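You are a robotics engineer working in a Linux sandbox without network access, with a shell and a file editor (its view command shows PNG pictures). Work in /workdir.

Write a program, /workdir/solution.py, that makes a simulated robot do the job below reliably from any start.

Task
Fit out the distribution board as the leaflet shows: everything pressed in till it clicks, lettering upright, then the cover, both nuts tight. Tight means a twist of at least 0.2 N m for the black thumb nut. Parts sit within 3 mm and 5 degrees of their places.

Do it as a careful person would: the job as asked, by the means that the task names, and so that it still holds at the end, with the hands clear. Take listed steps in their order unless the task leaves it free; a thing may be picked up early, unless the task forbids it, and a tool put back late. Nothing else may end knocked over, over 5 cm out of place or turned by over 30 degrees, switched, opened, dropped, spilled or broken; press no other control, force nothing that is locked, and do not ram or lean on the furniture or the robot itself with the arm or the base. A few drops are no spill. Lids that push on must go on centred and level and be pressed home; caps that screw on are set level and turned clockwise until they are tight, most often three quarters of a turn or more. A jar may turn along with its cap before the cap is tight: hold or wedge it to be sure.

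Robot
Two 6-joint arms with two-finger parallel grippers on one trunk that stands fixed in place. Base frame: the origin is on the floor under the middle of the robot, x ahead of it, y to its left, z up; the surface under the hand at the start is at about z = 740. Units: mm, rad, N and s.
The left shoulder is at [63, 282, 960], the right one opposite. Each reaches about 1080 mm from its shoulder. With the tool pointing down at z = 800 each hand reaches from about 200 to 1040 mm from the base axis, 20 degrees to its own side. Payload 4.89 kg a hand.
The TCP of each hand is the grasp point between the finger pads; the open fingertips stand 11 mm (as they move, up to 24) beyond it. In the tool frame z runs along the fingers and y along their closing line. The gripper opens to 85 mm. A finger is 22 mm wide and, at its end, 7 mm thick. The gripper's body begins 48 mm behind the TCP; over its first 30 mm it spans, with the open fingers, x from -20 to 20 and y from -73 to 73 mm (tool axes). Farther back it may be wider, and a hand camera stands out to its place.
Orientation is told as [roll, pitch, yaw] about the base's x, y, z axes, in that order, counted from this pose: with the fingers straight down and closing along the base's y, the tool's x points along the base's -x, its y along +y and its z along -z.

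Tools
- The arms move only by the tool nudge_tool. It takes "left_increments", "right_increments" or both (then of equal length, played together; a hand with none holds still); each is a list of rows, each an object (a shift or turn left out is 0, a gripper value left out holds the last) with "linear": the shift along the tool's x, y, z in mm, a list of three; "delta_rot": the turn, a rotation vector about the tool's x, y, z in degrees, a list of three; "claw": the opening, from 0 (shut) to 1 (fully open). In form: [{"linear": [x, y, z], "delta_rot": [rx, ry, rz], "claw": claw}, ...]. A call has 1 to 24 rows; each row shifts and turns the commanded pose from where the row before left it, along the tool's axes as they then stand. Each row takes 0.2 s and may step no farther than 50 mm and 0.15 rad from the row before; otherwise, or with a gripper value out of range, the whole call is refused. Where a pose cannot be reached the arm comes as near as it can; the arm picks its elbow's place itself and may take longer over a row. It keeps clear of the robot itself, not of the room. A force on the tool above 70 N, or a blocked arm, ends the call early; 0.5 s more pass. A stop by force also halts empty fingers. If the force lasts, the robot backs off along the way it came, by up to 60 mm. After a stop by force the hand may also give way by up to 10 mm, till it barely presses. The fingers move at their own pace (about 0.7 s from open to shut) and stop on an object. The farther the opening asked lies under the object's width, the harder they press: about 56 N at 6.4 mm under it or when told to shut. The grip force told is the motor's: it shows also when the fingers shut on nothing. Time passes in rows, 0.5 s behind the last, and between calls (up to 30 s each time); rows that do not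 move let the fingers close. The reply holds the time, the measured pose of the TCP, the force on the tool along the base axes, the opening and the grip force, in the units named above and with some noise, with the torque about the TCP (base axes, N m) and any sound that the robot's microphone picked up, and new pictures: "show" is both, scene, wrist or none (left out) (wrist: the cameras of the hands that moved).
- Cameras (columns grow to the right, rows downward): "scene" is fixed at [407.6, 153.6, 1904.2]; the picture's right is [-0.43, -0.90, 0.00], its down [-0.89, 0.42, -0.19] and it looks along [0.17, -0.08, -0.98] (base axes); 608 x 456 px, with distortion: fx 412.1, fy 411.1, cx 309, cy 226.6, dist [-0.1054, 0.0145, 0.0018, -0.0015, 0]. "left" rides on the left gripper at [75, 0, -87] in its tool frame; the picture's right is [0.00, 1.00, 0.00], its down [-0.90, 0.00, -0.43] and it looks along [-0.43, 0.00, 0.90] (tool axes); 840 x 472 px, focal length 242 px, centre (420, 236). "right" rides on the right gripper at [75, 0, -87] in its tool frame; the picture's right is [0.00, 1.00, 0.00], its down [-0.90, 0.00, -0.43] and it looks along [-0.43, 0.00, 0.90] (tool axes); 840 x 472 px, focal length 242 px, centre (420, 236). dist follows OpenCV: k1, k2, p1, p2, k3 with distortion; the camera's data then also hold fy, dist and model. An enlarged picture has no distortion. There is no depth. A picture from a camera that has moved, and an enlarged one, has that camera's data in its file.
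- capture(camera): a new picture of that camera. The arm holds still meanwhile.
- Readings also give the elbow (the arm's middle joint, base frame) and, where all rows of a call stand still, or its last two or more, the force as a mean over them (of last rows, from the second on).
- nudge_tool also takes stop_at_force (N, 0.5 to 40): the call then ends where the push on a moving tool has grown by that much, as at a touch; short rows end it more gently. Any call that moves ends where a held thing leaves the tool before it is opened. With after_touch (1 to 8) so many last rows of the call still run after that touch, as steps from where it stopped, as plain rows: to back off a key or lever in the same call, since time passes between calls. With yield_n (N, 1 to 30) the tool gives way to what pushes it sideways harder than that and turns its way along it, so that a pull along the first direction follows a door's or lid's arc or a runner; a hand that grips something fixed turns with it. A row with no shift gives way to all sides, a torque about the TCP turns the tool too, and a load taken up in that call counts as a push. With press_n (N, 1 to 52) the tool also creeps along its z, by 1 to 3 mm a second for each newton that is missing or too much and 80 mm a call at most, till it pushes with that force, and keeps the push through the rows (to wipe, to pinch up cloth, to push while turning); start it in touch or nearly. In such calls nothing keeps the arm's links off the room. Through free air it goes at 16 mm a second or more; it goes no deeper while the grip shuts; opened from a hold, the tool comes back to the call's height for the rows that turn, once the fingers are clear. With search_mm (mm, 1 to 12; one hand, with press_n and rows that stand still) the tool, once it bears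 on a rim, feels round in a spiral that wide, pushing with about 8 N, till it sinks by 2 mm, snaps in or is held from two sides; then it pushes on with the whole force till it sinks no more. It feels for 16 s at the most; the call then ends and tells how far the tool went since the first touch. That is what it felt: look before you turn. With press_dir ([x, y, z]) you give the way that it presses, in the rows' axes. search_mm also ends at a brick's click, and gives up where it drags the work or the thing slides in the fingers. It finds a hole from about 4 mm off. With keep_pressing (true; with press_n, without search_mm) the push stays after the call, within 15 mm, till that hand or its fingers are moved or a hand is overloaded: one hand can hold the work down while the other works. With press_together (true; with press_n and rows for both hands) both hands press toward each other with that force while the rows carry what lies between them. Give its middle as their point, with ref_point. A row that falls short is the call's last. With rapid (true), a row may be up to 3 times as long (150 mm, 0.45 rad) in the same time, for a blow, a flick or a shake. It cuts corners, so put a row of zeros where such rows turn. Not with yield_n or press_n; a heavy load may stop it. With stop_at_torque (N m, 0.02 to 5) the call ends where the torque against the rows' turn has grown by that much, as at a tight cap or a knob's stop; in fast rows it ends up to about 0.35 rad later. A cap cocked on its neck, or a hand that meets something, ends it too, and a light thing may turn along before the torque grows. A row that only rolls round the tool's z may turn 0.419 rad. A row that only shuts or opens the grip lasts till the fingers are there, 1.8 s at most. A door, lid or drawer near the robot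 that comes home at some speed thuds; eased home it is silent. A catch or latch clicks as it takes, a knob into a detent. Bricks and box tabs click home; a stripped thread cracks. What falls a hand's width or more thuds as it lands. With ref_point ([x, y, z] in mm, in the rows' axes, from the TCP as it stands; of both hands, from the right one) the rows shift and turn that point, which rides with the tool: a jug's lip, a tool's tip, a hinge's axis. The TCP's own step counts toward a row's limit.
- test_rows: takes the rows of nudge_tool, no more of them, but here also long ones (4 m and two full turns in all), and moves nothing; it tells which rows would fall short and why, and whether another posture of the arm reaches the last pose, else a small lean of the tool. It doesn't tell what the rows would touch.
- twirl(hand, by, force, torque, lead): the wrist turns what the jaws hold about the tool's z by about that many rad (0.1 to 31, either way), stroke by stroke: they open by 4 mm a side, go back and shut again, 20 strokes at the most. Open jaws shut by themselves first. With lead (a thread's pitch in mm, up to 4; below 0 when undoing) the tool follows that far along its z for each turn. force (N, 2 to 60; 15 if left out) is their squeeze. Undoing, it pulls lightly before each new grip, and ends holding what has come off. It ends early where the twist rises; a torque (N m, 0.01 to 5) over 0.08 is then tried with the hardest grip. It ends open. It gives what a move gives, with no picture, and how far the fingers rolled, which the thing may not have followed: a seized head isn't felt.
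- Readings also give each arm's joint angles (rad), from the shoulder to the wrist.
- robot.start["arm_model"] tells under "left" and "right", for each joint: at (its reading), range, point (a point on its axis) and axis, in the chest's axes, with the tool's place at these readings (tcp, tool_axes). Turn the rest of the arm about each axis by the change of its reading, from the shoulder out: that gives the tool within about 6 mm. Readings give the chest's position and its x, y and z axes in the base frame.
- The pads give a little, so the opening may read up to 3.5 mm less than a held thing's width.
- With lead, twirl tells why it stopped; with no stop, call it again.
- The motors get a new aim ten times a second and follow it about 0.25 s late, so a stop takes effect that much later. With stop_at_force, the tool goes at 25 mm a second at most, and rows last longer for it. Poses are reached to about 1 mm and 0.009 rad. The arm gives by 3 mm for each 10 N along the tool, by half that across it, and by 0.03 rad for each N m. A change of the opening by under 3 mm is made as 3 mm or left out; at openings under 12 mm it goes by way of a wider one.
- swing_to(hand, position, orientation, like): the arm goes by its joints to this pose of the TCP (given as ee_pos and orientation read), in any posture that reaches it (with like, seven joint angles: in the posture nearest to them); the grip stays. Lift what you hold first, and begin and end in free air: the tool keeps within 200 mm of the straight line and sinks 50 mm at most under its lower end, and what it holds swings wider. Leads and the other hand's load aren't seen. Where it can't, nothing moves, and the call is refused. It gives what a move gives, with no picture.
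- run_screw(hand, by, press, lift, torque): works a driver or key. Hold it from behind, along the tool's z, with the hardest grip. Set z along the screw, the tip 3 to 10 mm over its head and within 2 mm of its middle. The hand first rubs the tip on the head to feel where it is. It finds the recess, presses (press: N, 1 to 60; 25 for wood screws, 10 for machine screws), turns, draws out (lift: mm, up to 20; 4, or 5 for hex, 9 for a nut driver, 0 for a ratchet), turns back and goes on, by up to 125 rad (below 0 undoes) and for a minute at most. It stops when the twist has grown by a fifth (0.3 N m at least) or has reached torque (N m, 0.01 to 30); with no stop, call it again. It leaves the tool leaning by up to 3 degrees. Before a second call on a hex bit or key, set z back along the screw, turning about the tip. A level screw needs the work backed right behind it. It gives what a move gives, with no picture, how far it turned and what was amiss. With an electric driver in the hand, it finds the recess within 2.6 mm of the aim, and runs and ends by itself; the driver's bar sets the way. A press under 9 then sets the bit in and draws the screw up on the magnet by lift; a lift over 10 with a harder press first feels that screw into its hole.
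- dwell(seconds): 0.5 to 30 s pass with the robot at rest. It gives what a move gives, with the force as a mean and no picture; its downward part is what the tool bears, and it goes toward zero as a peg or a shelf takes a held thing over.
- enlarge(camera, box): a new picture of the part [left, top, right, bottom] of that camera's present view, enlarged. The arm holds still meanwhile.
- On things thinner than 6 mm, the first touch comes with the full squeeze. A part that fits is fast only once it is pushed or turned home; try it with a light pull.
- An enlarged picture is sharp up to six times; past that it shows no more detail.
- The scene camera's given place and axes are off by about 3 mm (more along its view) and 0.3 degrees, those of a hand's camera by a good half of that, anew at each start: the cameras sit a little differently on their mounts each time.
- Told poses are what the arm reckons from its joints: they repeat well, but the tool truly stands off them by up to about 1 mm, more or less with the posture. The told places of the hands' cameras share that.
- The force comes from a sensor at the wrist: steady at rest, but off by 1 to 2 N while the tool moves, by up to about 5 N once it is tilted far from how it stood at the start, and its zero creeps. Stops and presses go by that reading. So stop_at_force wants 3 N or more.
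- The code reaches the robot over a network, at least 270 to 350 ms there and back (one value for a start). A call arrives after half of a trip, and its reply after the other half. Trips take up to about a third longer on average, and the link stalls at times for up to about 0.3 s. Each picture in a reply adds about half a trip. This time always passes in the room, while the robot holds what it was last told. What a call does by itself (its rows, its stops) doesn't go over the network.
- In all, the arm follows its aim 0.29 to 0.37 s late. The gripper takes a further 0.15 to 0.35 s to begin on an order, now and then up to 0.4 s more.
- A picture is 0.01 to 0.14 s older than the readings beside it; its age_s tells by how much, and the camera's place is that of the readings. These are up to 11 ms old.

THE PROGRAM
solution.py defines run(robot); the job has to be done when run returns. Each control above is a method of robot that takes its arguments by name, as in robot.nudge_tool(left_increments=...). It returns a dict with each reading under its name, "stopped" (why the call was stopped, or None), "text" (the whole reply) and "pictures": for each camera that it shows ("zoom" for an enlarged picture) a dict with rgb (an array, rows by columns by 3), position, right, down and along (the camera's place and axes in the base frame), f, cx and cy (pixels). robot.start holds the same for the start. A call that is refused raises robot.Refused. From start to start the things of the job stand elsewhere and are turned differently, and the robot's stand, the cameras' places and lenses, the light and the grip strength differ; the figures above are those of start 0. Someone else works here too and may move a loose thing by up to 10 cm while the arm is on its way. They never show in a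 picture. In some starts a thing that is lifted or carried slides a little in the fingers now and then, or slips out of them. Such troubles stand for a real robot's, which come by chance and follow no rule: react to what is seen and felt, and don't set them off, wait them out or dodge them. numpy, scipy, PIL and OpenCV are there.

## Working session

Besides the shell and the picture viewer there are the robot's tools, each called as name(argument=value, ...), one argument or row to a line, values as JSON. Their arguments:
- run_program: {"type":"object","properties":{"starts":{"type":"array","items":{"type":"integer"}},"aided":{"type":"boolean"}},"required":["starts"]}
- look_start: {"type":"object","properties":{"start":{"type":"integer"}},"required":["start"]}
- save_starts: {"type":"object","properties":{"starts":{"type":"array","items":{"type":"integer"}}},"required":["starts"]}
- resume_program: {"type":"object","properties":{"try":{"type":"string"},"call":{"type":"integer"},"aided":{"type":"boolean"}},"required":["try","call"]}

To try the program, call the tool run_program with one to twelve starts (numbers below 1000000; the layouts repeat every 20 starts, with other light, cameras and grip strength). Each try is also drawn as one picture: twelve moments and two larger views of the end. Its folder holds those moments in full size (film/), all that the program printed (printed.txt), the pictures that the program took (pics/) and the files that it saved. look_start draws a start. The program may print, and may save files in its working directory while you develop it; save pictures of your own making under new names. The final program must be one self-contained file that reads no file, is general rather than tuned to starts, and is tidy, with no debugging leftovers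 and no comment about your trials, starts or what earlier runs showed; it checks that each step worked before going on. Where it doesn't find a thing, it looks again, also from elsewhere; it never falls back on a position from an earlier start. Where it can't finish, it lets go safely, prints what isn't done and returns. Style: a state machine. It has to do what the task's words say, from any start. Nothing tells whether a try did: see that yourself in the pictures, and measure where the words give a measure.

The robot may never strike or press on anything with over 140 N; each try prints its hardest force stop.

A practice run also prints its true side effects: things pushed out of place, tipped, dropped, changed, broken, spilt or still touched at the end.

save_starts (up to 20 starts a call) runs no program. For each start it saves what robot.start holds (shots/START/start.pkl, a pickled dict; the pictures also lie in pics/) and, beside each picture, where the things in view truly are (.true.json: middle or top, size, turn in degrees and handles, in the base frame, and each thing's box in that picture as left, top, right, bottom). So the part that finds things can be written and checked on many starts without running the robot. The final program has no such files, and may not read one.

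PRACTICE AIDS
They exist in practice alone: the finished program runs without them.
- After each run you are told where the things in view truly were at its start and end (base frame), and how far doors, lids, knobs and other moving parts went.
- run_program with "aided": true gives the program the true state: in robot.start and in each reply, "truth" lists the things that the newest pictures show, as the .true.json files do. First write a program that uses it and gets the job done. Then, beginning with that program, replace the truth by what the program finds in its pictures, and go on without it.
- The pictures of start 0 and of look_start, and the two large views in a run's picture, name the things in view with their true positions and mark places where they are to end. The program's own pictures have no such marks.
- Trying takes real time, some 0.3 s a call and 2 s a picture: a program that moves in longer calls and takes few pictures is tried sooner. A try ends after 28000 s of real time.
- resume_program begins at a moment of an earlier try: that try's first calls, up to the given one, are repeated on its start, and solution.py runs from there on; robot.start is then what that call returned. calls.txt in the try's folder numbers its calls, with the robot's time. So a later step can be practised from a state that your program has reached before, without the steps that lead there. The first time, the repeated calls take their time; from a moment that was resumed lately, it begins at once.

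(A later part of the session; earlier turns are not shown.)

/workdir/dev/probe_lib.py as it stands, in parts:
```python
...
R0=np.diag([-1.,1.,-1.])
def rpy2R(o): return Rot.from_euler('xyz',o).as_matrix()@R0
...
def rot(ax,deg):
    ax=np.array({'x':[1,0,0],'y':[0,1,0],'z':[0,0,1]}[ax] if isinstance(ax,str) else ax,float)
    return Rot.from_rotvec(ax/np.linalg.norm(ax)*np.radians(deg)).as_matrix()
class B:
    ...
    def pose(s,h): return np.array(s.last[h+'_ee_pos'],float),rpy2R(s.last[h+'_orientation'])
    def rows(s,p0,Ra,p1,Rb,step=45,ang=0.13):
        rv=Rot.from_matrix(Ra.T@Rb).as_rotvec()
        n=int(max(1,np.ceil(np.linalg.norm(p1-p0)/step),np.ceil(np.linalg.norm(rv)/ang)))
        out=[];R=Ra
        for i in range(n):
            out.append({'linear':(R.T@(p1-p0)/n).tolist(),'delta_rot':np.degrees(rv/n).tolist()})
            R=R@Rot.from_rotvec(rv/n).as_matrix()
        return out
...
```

View /workdir/pics/m.png

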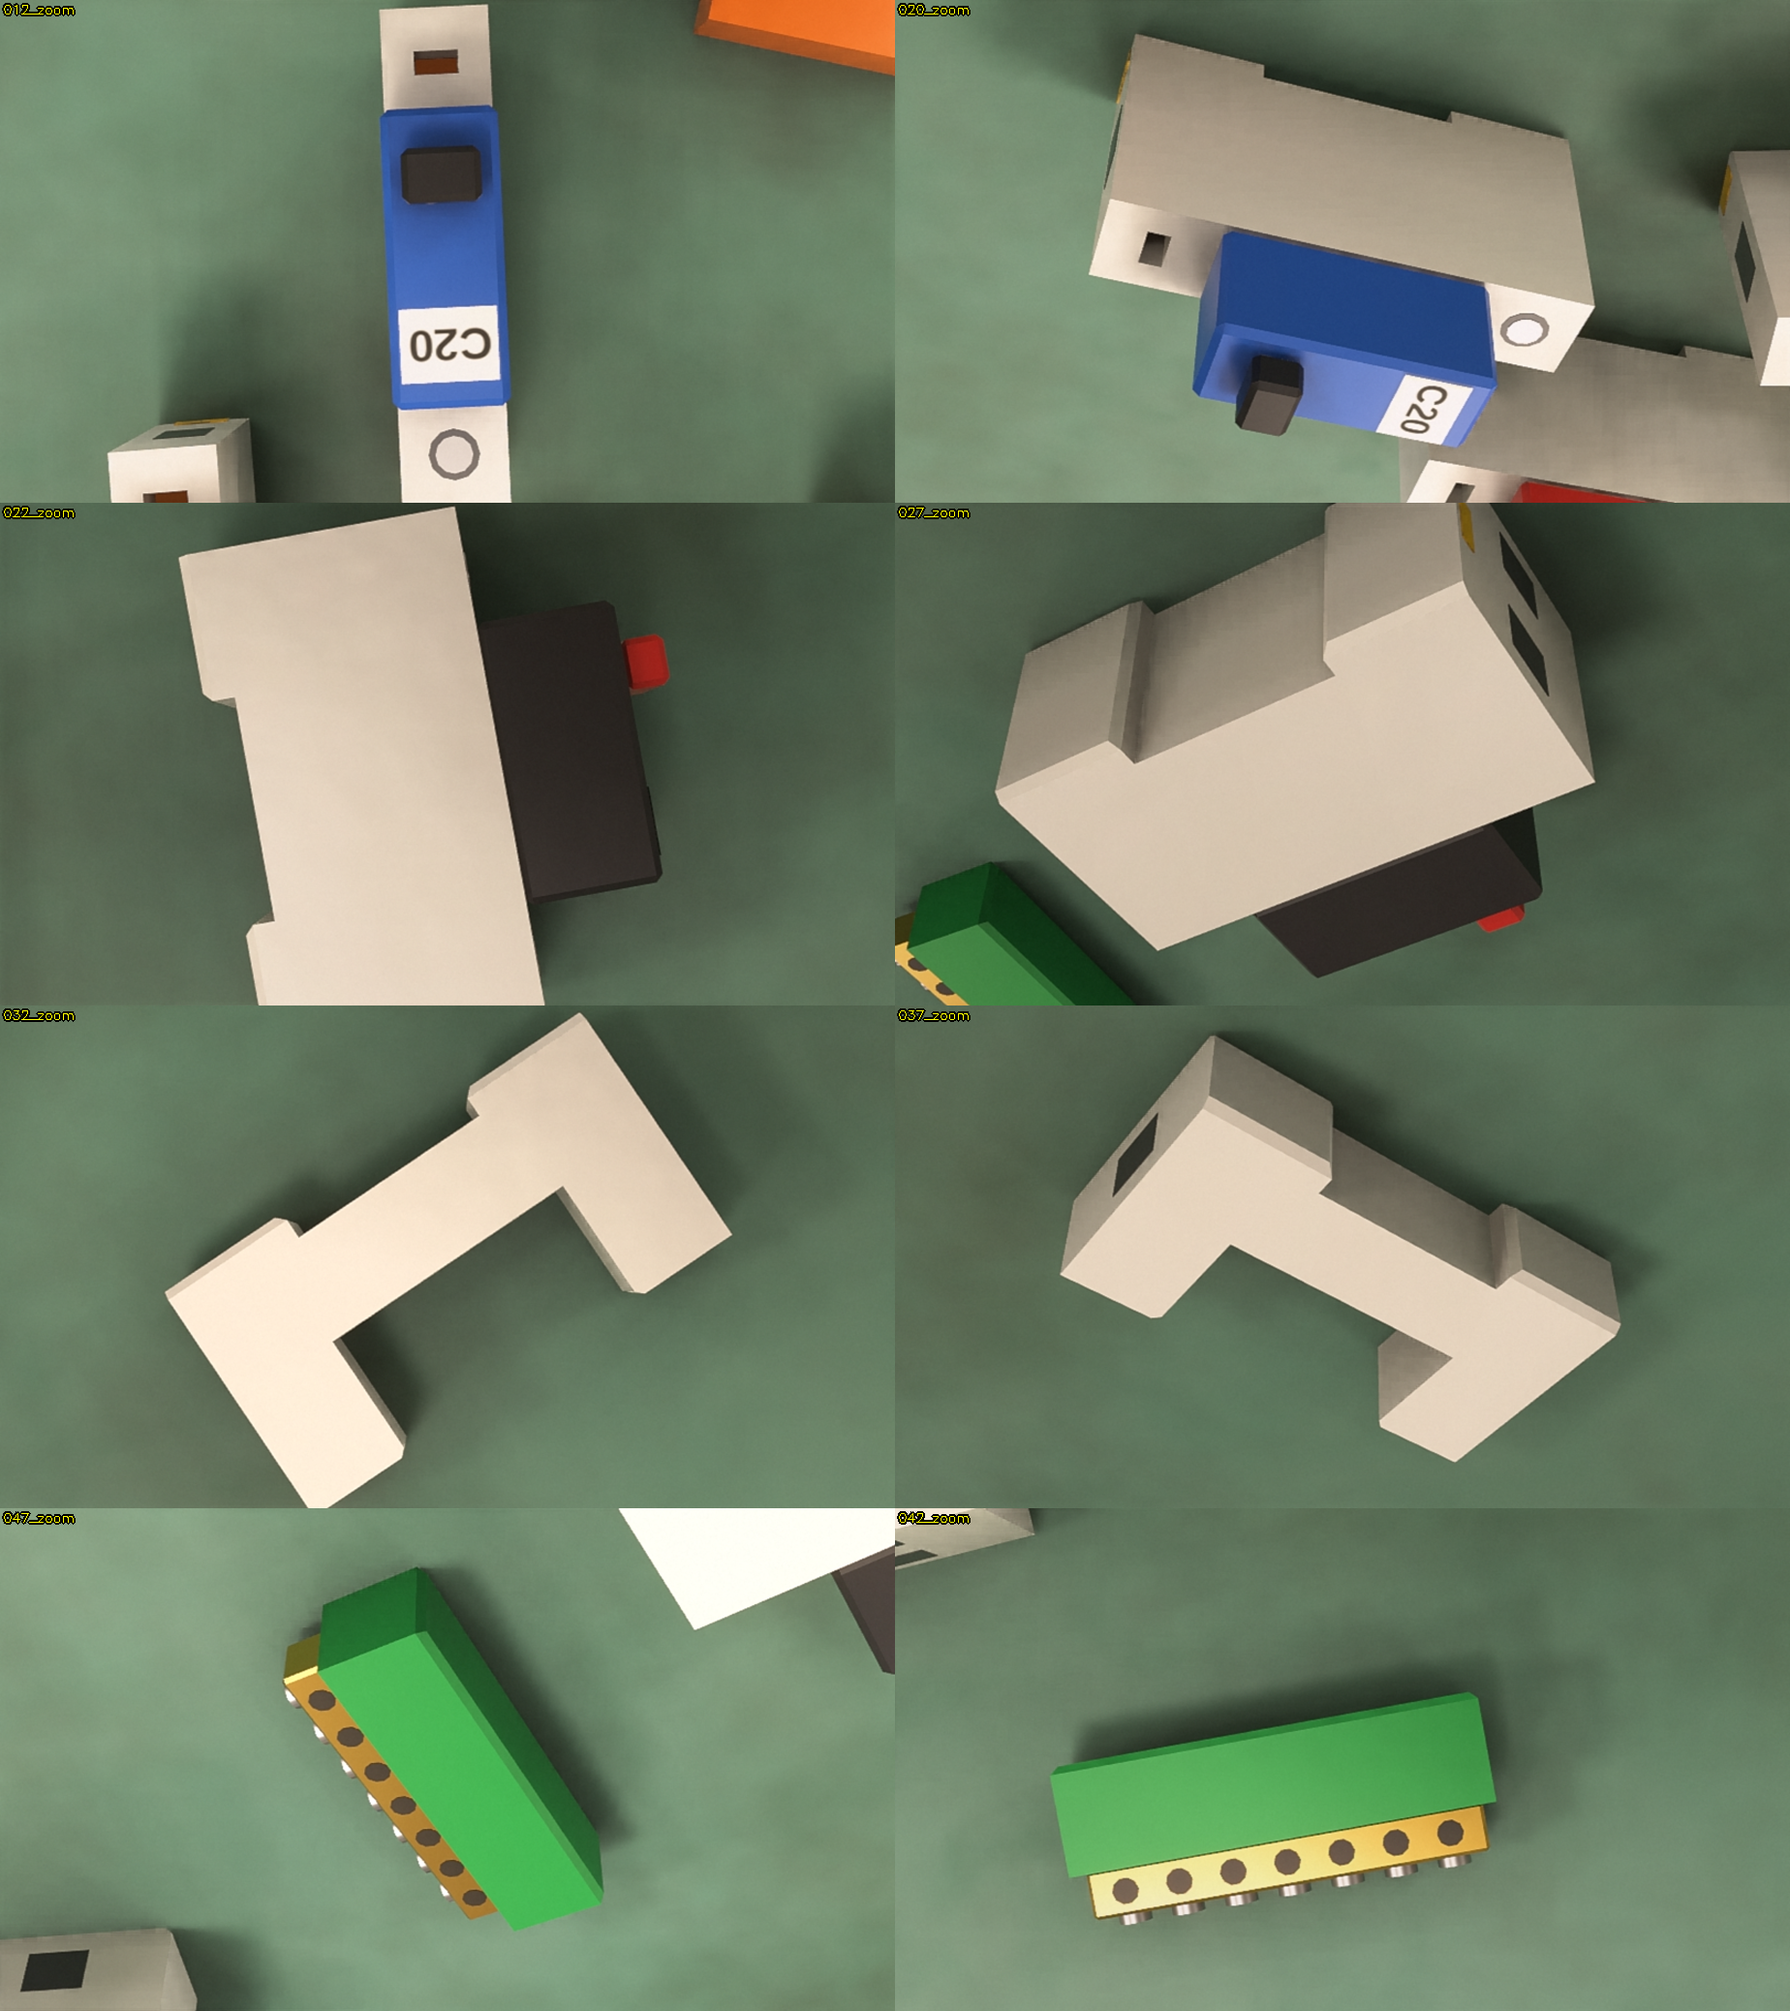

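```bash
cd /workdir/dev; python3 -c "
from probe_lib import *
for i in range(0,20,3):
    s=pickle.load(open(f'../shots/{i}/start.pkl','rb'))
    for h in('left','right'):
        R=rpy2R(s[h+'_orientation']);p=np.array(s[h+'_ee_pos']);c=s['pictures'][h]
        print(i,h,(R.T@(c['position']-p)).round(1),(R.T@c['along']).round(4),(R.T@c['right']).round(4), np.round(s['arm_model'][h]['point'][0],1))
"
cat >> probe_lib.py <<'E'
def move2(b,tl,tr):
    rs={}
    for h,t in(('left',tl),('right',tr)):
        p0,Ra=b.pose(h); rs[h]=b.rows(p0,Ra,np.array(t[0],float),t[1])
    n=max(len(r) for r in rs.values())
    for r in rs.values(): r+=[{}]*(n-len(r))
    for i in range(0,n,24):
        b.last=b.r.nudge_tool(left_increments=rs['left'][i:i+24],right_increments=rs['right'][i:i+24])
        if b.last['stopped']: print('STOP',b.last['stopped'])
E
cat > p4.py <<'E'
def run(robot):
    b=B(robot)
    Z=1050
    log=[]
    for k,(l,r) in enumerate([((480,400),(480,-130)),((480,130),(480,-400)),((780,170),(780,-430)),((780,430),(780,-170))]):
        move2(b,((*l,Z),R0),((*r,Z),R0))
        for h in('left','right'):
            robot.enlarge(camera=h,box=[140,0,700,315])
            log.append(('survey',h,b.pose(h)))
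    move2(b,((470,350,Z),R0),((480,-40,Z),rot('y',-42)@R0))
    robot.enlarge(camera='right',box=[210,40,630,276]); log.append(('leaflet','right',b.pose('right')))
    robot.enlarge(camera='right',box=[380,90,520,169]); log.append(('panel','right',b.pose('right')))
    move2(b,((470,350,Z),rot('y',35)@R0),((520,-40,950),R0))
    robot.enlarge(camera='right',box=[260,90,580,270]); log.append(('board','right',b.pose('right')))
    for h in('left','right'):
        robot.enlarge(camera=h,box=[260,200,580,380]); log.append(('fingers',h,b.pose(h)))
    pickle.dump(log,open('log.pkl','wb'))
E
cat probe_lib.py p4.py > ../solution.py
```

```text
0 left [ 74.6   0.2 -87.3] [-0.432   0.001   0.9019] [ 6.e-04  1.e+00 -8.e-04] [ 60. 420.   0.]
0 right [ 75.    0.  -87.5] [-4.324e-01  9.000e-04  9.017e-01] [ 4.e-04  1.e+00 -8.e-04] [  60. -420.    0.]
3 left [ 74.2   0.4 -87. ] [-4.290e-01  7.000e-04  9.033e-01] [ 1.2e-03  1.0e+00 -3.0e-04] [ 60. 420.   0.]
3 right [ 75.    0.  -87.8] [-4.296e-01  5.000e-04  9.031e-01] [ 5.e-04  1.e+00 -2.e-04] [  60. -420.    0.]
6 left [ 74.4   0.2 -87.2] [-4.320e-01 -2.000e-04  9.019e-01] [-1.e-04  1.e+00  3.e-04] [ 60. 420.   0.]
6 right [ 74.8  -0.1 -87.4] [-4.315e-01 -4.000e-04  9.021e-01] [-1.2e-03  1.0e+00 -2.0e-04] [  60. -420.    0.]
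9 left [ 74.4   0.1 -87.4] [-4.306e-01  8.000e-04  9.026e-01] [ 3.e-04  1.e+00 -8.e-04] [ 60. 420.   0.]
9 right [ 75.2  -0.  -87.9] [-4.299e-01  9.000e-04  9.029e-01] [-2.0e-04  1.0e+00 -1.1e-03] [  60. -420.    0.]
12 left [ 74.5   0.2 -87.1] [-0.4316  0.0029  0.902 ] [ 0.003   1.     -0.0018] [ 60. 420.   0.]
12 right [ 74.9  -0.2 -87.6] [-0.4319  0.0022  0.9019] [ 0.0021  1.     -0.0015] [  60. -420.    0.]
15 left [ 74.4   0.1 -87.2] [-4.314e-01  8.000e-04  9.022e-01] [ 6.e-04  1.e+00 -5.e-04] [ 60. 420.   0.]
15 right [ 75.    0.2 -87.7] [-0.4307  0.0012  0.9025] [ 1.0e-04  1.0e+00 -1.2e-03] [  60. -420.    0.]
18 left [ 74.5  -0.1 -87.1] [-4.314e-01  8.000e-04  9.022e-01] [ 5.e-04  1.e+00 -7.e-04] [ 60. 420.   0.]
18 right [ 75.4   0.  -87.6] [-0.4315  0.0014  0.9021] [ 3.0e-04  1.0e+00 -1.4e-03] [  60. -420.    0.]
```

run_program(
  starts=[0,1,2,3,4,5,6,7,8,9],
)

```text
start 0: the program ran to its end; ended at 22 s after 19 calls; force stops 0; side effects: none; picture: runs/006_start0/film.png
truly, at the start (base frame, mm): board cover middle [597.0, -326.0, 773.0], turned 31.0 degrees; neutral bar middle [871.0, 434.0, 748.0], turned 87.0 degrees; earth bar middle [832.0, 291.0, 748.0], turned 97.0 degrees; main switch middle [744.0, 237.0, 758.0], turned 101.0 degrees; surge base middle [689.0, 441.0, 749.0], turned -146.0 degrees; surge cartridge middle [439.0, 302.0, 749.0], turned 78.0 degrees; earth leakage trip middle [947.0, 352.0, 758.0], turned -63.0 degrees; green breaker middle [590.0, 315.0, 777.0], turned -77.0 degrees; red breaker middle [572.0, 186.0, 777.0], turned -85.0 degrees; blue breaker middle [500.0, 229.0, 777.0], turned -87.0 degrees; yellow breaker middle [612.0, 255.0, 777.0], turned -69.0 degrees; comb busbar middle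 [915.0, -333.0, 750.0], turned 46.0 degrees; black thumb nut middle [806.0, -369.0, 748.0], turned -50.0 degrees; black thumb nut middle [837.0, -305.0, 748.0], turned -104.0 degrees; board leaflet middle [950.0, -29.0, 873.0], turned -96.0 degrees
truly, at the end (base frame, mm): board cover middle [597.0, -326.0, 773.0], turned 31.0 degrees; neutral bar middle [871.0, 434.0, 748.0], turned 87.0 degrees; earth bar middle [832.0, 291.0, 748.0], turned 97.0 degrees; main switch middle [744.0, 237.0, 758.0], turned 101.0 degrees; surge base middle [689.0, 441.0, 749.0], turned -146.0 degrees; surge cartridge middle [439.0, 302.0, 749.0], turned 78.0 degrees; earth leakage trip middle [947.0, 352.0, 758.0], turned -63.0 degrees; green breaker middle [590.0, 315.0, 777.0], turned -77.0 degrees; red breaker middle [572.0, 186.0, 777.0], turned -85.0 degrees; blue breaker middle [500.0, 229.0, 777.0], turned -87.0 degrees; yellow breaker middle [612.0, 255.0, 777.0], turned -69.0 degrees; comb busbar middle [915.0, -333.0, 750.0], turned 46.0 degrees; black thumb nut middle [806.0, -369.0, 748.0], turned -50.0 degrees; black thumb nut middle [837.0, -305.0, 748.0], turned -104.0 degrees; board leaflet middle [950.0, -29.0, 873.0], turned -96.0 degrees

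start 1: the program ran to its end; ended at 23 s after 19 calls; force stops 0; side effects: none; picture: runs/006_start1/film.png
truly, at the start (base frame, mm): board cover middle [473.0, -330.0, 773.0], turned -95.0 degrees; neutral bar middle [669.0, 227.0, 748.0], turned 109.0 degrees; earth bar middle [577.0, 151.0, 748.0], turned -174.0 degrees; main switch middle [847.0, 216.0, 758.0], turned -130.0 degrees; surge base middle [737.0, 244.0, 749.0], turned 168.0 degrees; surge cartridge middle [470.0, 293.0, 749.0], turned -142.0 degrees; earth leakage trip middle [660.0, 354.0, 758.0], turned -53.0 degrees; green breaker middle [429.0, 151.0, 777.0], turned -91.0 degrees; red breaker middle [421.0, 51.0, 777.0], turned -105.0 degrees; blue breaker middle [576.0, 280.0, 777.0], turned -89.0 degrees; yellow breaker middle [496.0, 201.0, 777.0], turned -98.0 degrees; comb busbar middle [806.0, -412.0, 750.0], turned -6.0 degrees; black thumb nut middle [654.0, -220.0, 748.0], turned 49.0 degrees; black thumb nut middle [682.0, -375.0, 748.0], turned -134.0 degrees; board leaflet middle [853.0, -74.0, 873.0], turned -88.0 degrees
truly, at the end (base frame, mm): board cover middle [473.0, -330.0, 773.0], turned -95.0 degrees; neutral bar middle [669.0, 227.0, 748.0], turned 109.0 degrees; earth bar middle [577.0, 151.0, 748.0], turned -174.0 degrees; main switch middle [847.0, 216.0, 758.0], turned -130.0 degrees; surge base middle [737.0, 244.0, 749.0], turned 168.0 degrees; surge cartridge middle [470.0, 293.0, 749.0], turned -142.0 degrees; earth leakage trip middle [660.0, 354.0, 758.0], turned -53.0 degrees; green breaker middle [429.0, 151.0, 777.0], turned -91.0 degrees; red breaker middle [421.0, 51.0, 777.0], turned -105.0 degrees; blue breaker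 middle [576.0, 280.0, 777.0], turned -89.0 degrees; yellow breaker middle [496.0, 201.0, 777.0], turned -98.0 degrees; comb busbar middle [806.0, -412.0, 750.0], turned -6.0 degrees; black thumb nut middle [654.0, -220.0, 748.0], turned 49.0 degrees; black thumb nut middle [682.0, -375.0, 748.0], turned -134.0 degrees; board leaflet middle [853.0, -74.0, 873.0], turned -88.0 degrees

start 2: the program ran to its end; ended at 22 s after 19 calls; force stops 0; side effects: none; picture: runs/006_start2/film.png
truly, at the start (base frame, mm): board cover middle [580.0, -331.0, 773.0], turned -61.0 degrees; neutral bar middle [725.0, 194.0, 748.0], turned -66.0 degrees; earth bar middle [711.0, 490.0, 748.0], turned 110.0 degrees; main switch middle [870.0, 399.0, 758.0], turned 4.0 degrees; surge base middle [685.0, 405.0, 749.0], turned -95.0 degrees; surge cartridge middle [476.0, 470.0, 749.0], turned -128.0 degrees; earth leakage trip middle [721.0, 314.0, 758.0], turned 73.0 degrees; green breaker middle [568.0, 295.0, 777.0], turned -100.0 degrees; red breaker middle [635.0, 201.0, 777.0], turned -80.0 degrees; blue breaker middle [568.0, 380.0, 777.0], turned -115.0 degrees; yellow breaker middle [510.0, 210.0, 777.0], turned -65.0 degrees; comb busbar middle [765.0, -462.0, 750.0], turned 69.0 degrees; black thumb nut middle [823.0, -161.0, 748.0], turned -10.0 degrees; black thumb nut middle [785.0, 31.0, 748.0], turned 117.0 degrees
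truly, at the end (base frame, mm): board cover middle [580.0, -331.0, 773.0], turned -61.0 degrees; neutral bar middle [725.0, 194.0, 748.0], turned -66.0 degrees; earth bar middle [711.0, 490.0, 748.0], turned 110.0 degrees; main switch middle [870.0, 399.0, 758.0], turned 4.0 degrees; surge base middle [685.0, 405.0, 749.0], turned -95.0 degrees; surge cartridge middle [476.0, 470.0, 749.0], turned -128.0 degrees; earth leakage trip middle [721.0, 314.0, 758.0], turned 73.0 degrees; green breaker middle [568.0, 295.0, 777.0], turned -100.0 degrees; red breaker middle [635.0, 201.0, 777.0], turned -80.0 degrees; blue breaker middle [568.0, 380.0, 777.0], turned -115.0 degrees; yellow breaker middle [510.0, 210.0, 777.0], turned -65.0 degrees; comb busbar middle [765.0, -462.0, 750.0], turned 69.0 degrees; black thumb nut middle [823.0, -161.0, 748.0], turned -10.0 degrees; black thumb nut middle [785.0, 31.0, 748.0], turned 117.0 degrees; board leaflet middle [924.0, 92.0, 873.0], turned -90.0 degrees

start 3: the program ran to its end; ended at 21 s after 19 calls; force stops 0; side effects: none; picture: runs/006_start3/film.png
truly, at the start (base frame, mm): board cover middle [521.0, -333.0, 773.0], turned 155.0 degrees; neutral bar middle [648.0, 438.0, 748.0], turned 137.0 degrees; earth bar middle [714.0, 324.0, 748.0], turned -67.0 degrees; main switch middle [806.0, 253.0, 758.0], turned 166.0 degrees; surge base middle [526.0, 427.0, 749.0], turned 48.0 degrees; surge cartridge middle [349.0, 106.0, 749.0], turned 2.0 degrees; earth leakage trip middle [802.0, 373.0, 758.0], turned -54.0 degrees; green breaker middle [495.0, 276.0, 777.0], turned -98.0 degrees; red breaker middle [636.0, 207.0, 777.0], turned -56.0 degrees; blue breaker middle [511.0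, 328.0, 777.0], turned -83.0 degrees; yellow breaker middle [451.0, 130.0, 777.0], turned -91.0 degrees; comb busbar middle [727.0, -363.0, 750.0], turned 73.0 degrees; black thumb nut middle [698.0, -223.0, 748.0], turned -165.0 degrees; black thumb nut middle [859.0, -376.0, 748.0], turned -175.0 degrees; board leaflet middle [854.0, -33.0, 873.0], turned -87.0 degrees
truly, at the end (base frame, mm): board cover middle [521.0, -333.0, 773.0], turned 155.0 degrees; neutral bar middle [648.0, 438.0, 748.0], turned 137.0 degrees; earth bar middle [714.0, 324.0, 748.0], turned -67.0 degrees; main switch middle [806.0, 253.0, 758.0], turned 166.0 degrees; surge base middle [526.0, 427.0, 749.0], turned 48.0 degrees; surge cartridge middle [349.0, 106.0, 749.0], turned 2.0 degrees; earth leakage trip middle [802.0, 373.0, 758.0], turned -54.0 degrees; green breaker middle [495.0, 276.0, 777.0], turned -98.0 degrees; red breaker middle [636.0, 207.0, 777.0], turned -56.0 degrees; blue breaker middle [511.0, 328.0, 777.0], turned -83.0 degrees; yellow breaker middle [451.0, 130.0, 777.0], turned -91.0 degrees; comb busbar middle [727.0, -363.0, 750.0], turned 73.0 degrees; black thumb nut middle [698.0, -223.0, 748.0], turned -165.0 degrees; black thumb nut middle [859.0, -376.0, 748.0], turned -175.0 degrees; board leaflet middle [854.0, -33.0, 873.0], turned -87.0 degrees

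start 4: the program ran to its end; ended at 25 s after 19 calls; force stops 0; side effects: none; picture: runs/006_start4/film.png
truly, at the start (base frame, mm): board cover middle [679.0, -338.0, 773.0], turned -170.0 degrees; neutral bar middle [788.0, 117.0, 748.0], turned -89.0 degrees; earth bar middle [526.0, 107.0, 748.0], turned -67.0 degrees; main switch middle [713.0, 346.0, 758.0], turned -82.0 degrees; surge base middle [860.0, 334.0, 749.0], turned 90.0 degrees; surge cartridge middle [889.0, 226.0, 749.0], turned -164.0 degrees; earth leakage trip middle [716.0, 155.0, 758.0], turned 108.0 degrees; green breaker middle [693.0, 216.0, 777.0], turned -87.0 degrees; red breaker middle [616.0, 111.0, 777.0], turned -82.0 degrees; blue breaker middle [597.0, 294.0, 777.0], turned -92.0 degrees; yellow breaker middle [635.0, 155.0, 777.0], turned -90.0 degrees; comb busbar middle [841.0, -512.0, 750.0], turned 150.0 degrees; black thumb nut middle [907.0, -402.0, 748.0], turned -89.0 degrees; black thumb nut middle [833.0, -123.0, 748.0], turned -3.0 degrees
truly, at the end (base frame, mm): board cover middle [679.0, -338.0, 773.0], turned -170.0 degrees; neutral bar middle [788.0, 117.0, 748.0], turned -89.0 degrees; earth bar middle [526.0, 107.0, 748.0], turned -67.0 degrees; main switch middle [713.0, 346.0, 758.0], turned -82.0 degrees; surge base middle [860.0, 334.0, 749.0], turned 90.0 degrees; surge cartridge middle [889.0, 226.0, 749.0], turned -164.0 degrees; earth leakage trip middle [716.0, 155.0, 758.0], turned 108.0 degrees; green breaker middle [693.0, 216.0, 777.0], turned -87.0 degrees; red breaker middle [616.0, 111.0, 777.0], turned -82.0 degrees; blue breaker middle [597.0, 294.0, 777.0], turned -92.0 degrees; yellow breaker middle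 [635.0, 155.0, 777.0], turned -90.0 degrees; comb busbar middle [841.0, -512.0, 750.0], turned 150.0 degrees; black thumb nut middle [907.0, -402.0, 748.0], turned -89.0 degrees; black thumb nut middle [833.0, -123.0, 748.0], turned -3.0 degrees

start 5: the program ran to its end; ended at 24 s after 19 calls; force stops 0; side effects: none; picture: runs/006_start5/film.png
truly, at the start (base frame, mm): board cover middle [644.0, -363.0, 773.0], turned -125.0 degrees; neutral bar middle [810.0, 345.0, 748.0], turned -152.0 degrees; earth bar middle [757.0, 139.0, 748.0], turned 165.0 degrees; main switch middle [754.0, 226.0, 758.0], turned 12.0 degrees; surge base middle [680.0, 359.0, 749.0], turned -178.0 degrees; surge cartridge middle [483.0, 216.0, 749.0], turned 157.0 degrees; earth leakage trip middle [1025.0, 253.0, 758.0], turned 146.0 degrees; green breaker middle [651.0, 253.0, 777.0], turned -84.0 degrees; red breaker middle [538.0, 115.0, 777.0], turned -96.0 degrees; blue breaker middle [557.0, 325.0, 777.0], turned -101.0 degrees; yellow breaker middle [643.0, 200.0, 777.0], turned -65.0 degrees; comb busbar middle [880.0, -501.0, 750.0], turned 23.0 degrees; black thumb nut middle [531.0, -34.0, 748.0], turned 80.0 degrees; black thumb nut middle [846.0, 17.0, 748.0], turned -88.0 degrees
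truly, at the end (base frame, mm): board cover middle [644.0, -363.0, 773.0], turned -125.0 degrees; neutral bar middle [810.0, 345.0, 748.0], turned -152.0 degrees; earth bar middle [757.0, 139.0, 748.0], turned 165.0 degrees; main switch middle [754.0, 226.0, 758.0], turned 12.0 degrees; surge base middle [680.0, 359.0, 749.0], turned -178.0 degrees; surge cartridge middle [483.0, 216.0, 749.0], turned 157.0 degrees; earth leakage trip middle [1025.0, 253.0, 758.0], turned 146.0 degrees; green breaker middle [651.0, 253.0, 777.0], turned -84.0 degrees; red breaker middle [538.0, 115.0, 777.0], turned -96.0 degrees; blue breaker middle [557.0, 325.0, 777.0], turned -101.0 degrees; yellow breaker middle [643.0, 200.0, 777.0], turned -65.0 degrees; comb busbar middle [880.0, -501.0, 750.0], turned 23.0 degrees; black thumb nut middle [531.0, -34.0, 748.0], turned 80.0 degrees; black thumb nut middle [846.0, 17.0, 748.0], turned -88.0 degrees

start 6: the program ran to its end; ended at 25 s after 19 calls; force stops 0; side effects: none; picture: runs/006_start6/film.png
truly, at the start (base frame, mm): board cover middle [416.0, -359.0, 773.0], turned 170.0 degrees; neutral bar middle [873.0, 234.0, 748.0], turned 41.0 degrees; earth bar middle [685.0, 175.0, 748.0], turned 116.0 degrees; main switch middle [814.0, 333.0, 758.0], turned -170.0 degrees; surge base middle [375.0, 356.0, 749.0], turned -54.0 degrees; surge cartridge middle [719.0, 352.0, 749.0], turned -83.0 degrees; earth leakage trip middle [743.0, -42.0, 777.0], turned -6.0 degrees; green breaker middle [500.0, 253.0, 777.0], turned -67.0 degrees; red breaker middle [546.0, 154.0, 777.0], turned -78.0 degrees; blue breaker middle [630.0, 353.0, 777.0], turned -110.0 degrees; yellow breaker middle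 [535.0, 205.0, 777.0], turned -90.0 degrees; comb busbar middle [754.0, -507.0, 750.0], turned 75.0 degrees; black thumb nut middle [436.0, -123.0, 748.0], turned 68.0 degrees; black thumb nut middle [725.0, -266.0, 748.0], turned -87.0 degrees
truly, at the end (base frame, mm): board cover middle [416.0, -359.0, 773.0], turned 170.0 degrees; neutral bar middle [873.0, 234.0, 748.0], turned 41.0 degrees; earth bar middle [685.0, 175.0, 748.0], turned 116.0 degrees; main switch middle [814.0, 333.0, 758.0], turned -170.0 degrees; surge base middle [375.0, 356.0, 749.0], turned -54.0 degrees; surge cartridge middle [719.0, 352.0, 749.0], turned -83.0 degrees; earth leakage trip middle [743.0, -42.0, 777.0], turned -6.0 degrees; green breaker middle [500.0, 253.0, 777.0], turned -67.0 degrees; red breaker middle [546.0, 154.0, 777.0], turned -78.0 degrees; blue breaker middle [630.0, 353.0, 777.0], turned -110.0 degrees; yellow breaker middle [535.0, 205.0, 777.0], turned -90.0 degrees; comb busbar middle [754.0, -507.0, 750.0], turned 75.0 degrees; black thumb nut middle [436.0, -123.0, 748.0], turned 68.0 degrees; black thumb nut middle [725.0, -266.0, 748.0], turned -87.0 degrees; board leaflet middle [879.0, -40.0, 873.0], turned -90.0 degrees

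start 7: the program ran to its end; ended at 23 s after 19 calls; force stops 0; side effects: none; picture: runs/006_start7/film.png
truly, at the start (base frame, mm): board cover middle [554.0, -461.0, 773.0], turned -21.0 degrees; neutral bar middle [738.0, 169.0, 748.0], turned -50.0 degrees; earth bar middle [697.0, 323.0, 748.0], turned -127.0 degrees; main switch middle [877.0, 215.0, 758.0], turned 135.0 degrees; surge base middle [435.0, 392.0, 749.0], turned 131.0 degrees; surge cartridge middle [520.0, 300.0, 749.0], turned 110.0 degrees; earth leakage trip middle [739.0, -93.0, 777.0], turned -175.0 degrees; green breaker middle [436.0, 85.0, 777.0], turned -81.0 degrees; red breaker middle [625.0, 103.0, 777.0], turned -83.0 degrees; blue breaker middle [405.0, 235.0, 777.0], turned -74.0 degrees; yellow breaker middle [458.0, 171.0, 777.0], turned -101.0 degrees; comb busbar middle [844.0, -457.0, 750.0], turned -137.0 degrees; black thumb nut middle [423.0, -54.0, 748.0], turned 147.0 degrees; black thumb nut middle [753.0, -434.0, 748.0], turned -121.0 degrees
truly, at the end (base frame, mm): board cover middle [554.0, -461.0, 773.0], turned -21.0 degrees; neutral bar middle [738.0, 169.0, 748.0], turned -50.0 degrees; earth bar middle [697.0, 323.0, 748.0], turned -127.0 degrees; main switch middle [877.0, 215.0, 758.0], turned 135.0 degrees; surge base middle [435.0, 392.0, 749.0], turned 131.0 degrees; surge cartridge middle [520.0, 300.0, 749.0], turned 110.0 degrees; earth leakage trip middle [739.0, -93.0, 777.0], turned -175.0 degrees; green breaker middle [436.0, 85.0, 777.0], turned -81.0 degrees; red breaker middle [625.0, 103.0, 777.0], turned -83.0 degrees; blue breaker middle [405.0, 235.0, 777.0], turned -74.0 degrees; yellow breaker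 middle [458.0, 171.0, 777.0], turned -101.0 degrees; comb busbar middle [844.0, -457.0, 750.0], turned -137.0 degrees; black thumb nut middle [423.0, -54.0, 748.0], turned 147.0 degrees; black thumb nut middle [753.0, -434.0, 748.0], turned -121.0 degrees; board leaflet middle [876.0, -92.0, 873.0], turned -90.0 degrees; grey clamp middle [465.0, 680.0, 750.0], turned 0.0 degrees

start 8: the program ran to its end; ended at 23 s after 19 calls; force stops 0; side effects: none; picture: runs/006_start8/film.png
truly, at the start (base frame, mm): board cover middle [591.0, -299.0, 773.0], turned 33.0 degrees; neutral bar middle [806.0, 363.0, 748.0], turned -31.0 degrees; earth bar middle [712.0, 380.0, 748.0], turned 176.0 degrees; main switch middle [702.0, 247.0, 758.0], turned 54.0 degrees; surge base middle [429.0, 48.0, 749.0], turned 161.0 degrees; surge cartridge middle [602.0, 301.0, 749.0], turned 19.0 degrees; earth leakage trip middle [648.0, 486.0, 758.0], turned -137.0 degrees; green breaker middle [514.0, 303.0, 777.0], turned -92.0 degrees; red breaker middle [531.0, 200.0, 777.0], turned -86.0 degrees; blue breaker middle [474.0, 357.0, 777.0], turned -108.0 degrees; yellow breaker middle [499.0, 254.0, 777.0], turned -107.0 degrees; comb busbar middle [835.0, -348.0, 750.0], turned 68.0 degrees; black thumb nut middle [751.0, -44.0, 748.0], turned 64.0 degrees; black thumb nut middle [779.0, -233.0, 748.0], turned 87.0 degrees
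truly, at the end (base frame, mm): board cover middle [591.0, -299.0, 773.0], turned 33.0 degrees; neutral bar middle [806.0, 363.0, 748.0], turned -31.0 degrees; earth bar middle [712.0, 380.0, 748.0], turned 176.0 degrees; main switch middle [702.0, 247.0, 758.0], turned 54.0 degrees; surge base middle [429.0, 48.0, 749.0], turned 161.0 degrees; surge cartridge middle [602.0, 301.0, 749.0], turned 19.0 degrees; earth leakage trip middle [648.0, 486.0, 758.0], turned -137.0 degrees; green breaker middle [514.0, 303.0, 777.0], turned -92.0 degrees; red breaker middle [531.0, 200.0, 777.0], turned -86.0 degrees; blue breaker middle [474.0, 357.0, 777.0], turned -108.0 degrees; yellow breaker middle [499.0, 254.0, 777.0], turned -107.0 degrees; comb busbar middle [835.0, -348.0, 750.0], turned 68.0 degrees; black thumb nut middle [751.0, -44.0, 748.0], turned 64.0 degrees; black thumb nut middle [779.0, -233.0, 748.0], turned 87.0 degrees; board leaflet middle [879.0, 10.0, 873.0], turned -90.0 degrees

start 9: the program ran to its end; ended at 24 s after 19 calls; force stops 0; side effects: none; picture: runs/006_start9/film.png
truly, at the start (base frame, mm): board cover middle [615.0, -382.0, 773.0], turned 83.0 degrees; neutral bar middle [648.0, 477.0, 748.0], turned 53.0 degrees; earth bar middle [772.0, 166.0, 748.0], turned -74.0 degrees; main switch middle [827.0, 397.0, 758.0], turned -17.0 degrees; surge base middle [520.0, 123.0, 749.0], turned 158.0 degrees; surge cartridge middle [900.0, 237.0, 749.0], turned -41.0 degrees; earth leakage trip middle [424.0, 86.0, 758.0], turned 142.0 degrees; green breaker middle [621.0, 258.0, 777.0], turned -102.0 degrees; red breaker middle [648.0, 149.0, 777.0], turned -86.0 degrees; blue breaker middle [658.0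, 315.0, 777.0], turned -100.0 degrees; yellow breaker middle [663.0, 213.0, 777.0], turned -92.0 degrees; comb busbar middle [974.0, -416.0, 750.0], turned -21.0 degrees; black thumb nut middle [518.0, -1.0, 748.0], turned 82.0 degrees; black thumb nut middle [841.0, -281.0, 748.0], turned 75.0 degrees; board leaflet middle [971.0, -78.0, 873.0], turned -90.0 degrees
truly, at the end (base frame, mm): board cover middle [615.0, -382.0, 773.0], turned 83.0 degrees; neutral bar middle [648.0, 477.0, 748.0], turned 53.0 degrees; earth bar middle [772.0, 166.0, 748.0], turned -74.0 degrees; main switch middle [827.0, 397.0, 758.0], turned -17.0 degrees; surge base middle [520.0, 123.0, 749.0], turned 158.0 degrees; surge cartridge middle [900.0, 237.0, 749.0], turned -41.0 degrees; earth leakage trip middle [424.0, 86.0, 758.0], turned 142.0 degrees; green breaker middle [621.0, 258.0, 777.0], turned -102.0 degrees; red breaker middle [648.0, 149.0, 777.0], turned -86.0 degrees; blue breaker middle [658.0, 315.0, 777.0], turned -100.0 degrees; yellow breaker middle [663.0, 213.0, 777.0], turned -92.0 degrees; comb busbar middle [974.0, -416.0, 750.0], turned -21.0 degrees; black thumb nut middle [518.0, -1.0, 748.0], turned 82.0 degrees; black thumb nut middle [841.0, -281.0, 748.0], turned 75.0 degrees
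```

```bash
cd /workdir; ls runs; ls runs/006_start0 runs/006_start0/pics | tr '\n' ' '
```

```text
002_start0
003_start0
004_start0
005_start0
006_start0
006_start1
006_start2
006_start3
006_start4
006_start5
006_start6
006_start7
006_start8
006_start9
runs/006_start0: calls.txt film film.png log.pkl pics printed.txt solution.py  runs/006_start0/pics: 000_left.json 000_left.png 000_right.json 000_right.png 000_scene.json 000_scene.png 002_zoom.json 002_zoom.png 003_zoom.json 003_zoom.png 006_zoom.json 006_zoom.png 007_zoom.json 007_zoom.png 009_zoom.json 009_zoom.png 010_zoom.json 010_zoom.png 013_zoom.json 013_zoom.png 014_zoom.json 014_zoom.png 016_zoom.json 016_zoom.png 017_zoom.json 017_zoom.png 020_zoom.json 020_zoom.png 021_zoom.json 021_zoom.png 022_zoom.json 022_zoom.png 
```

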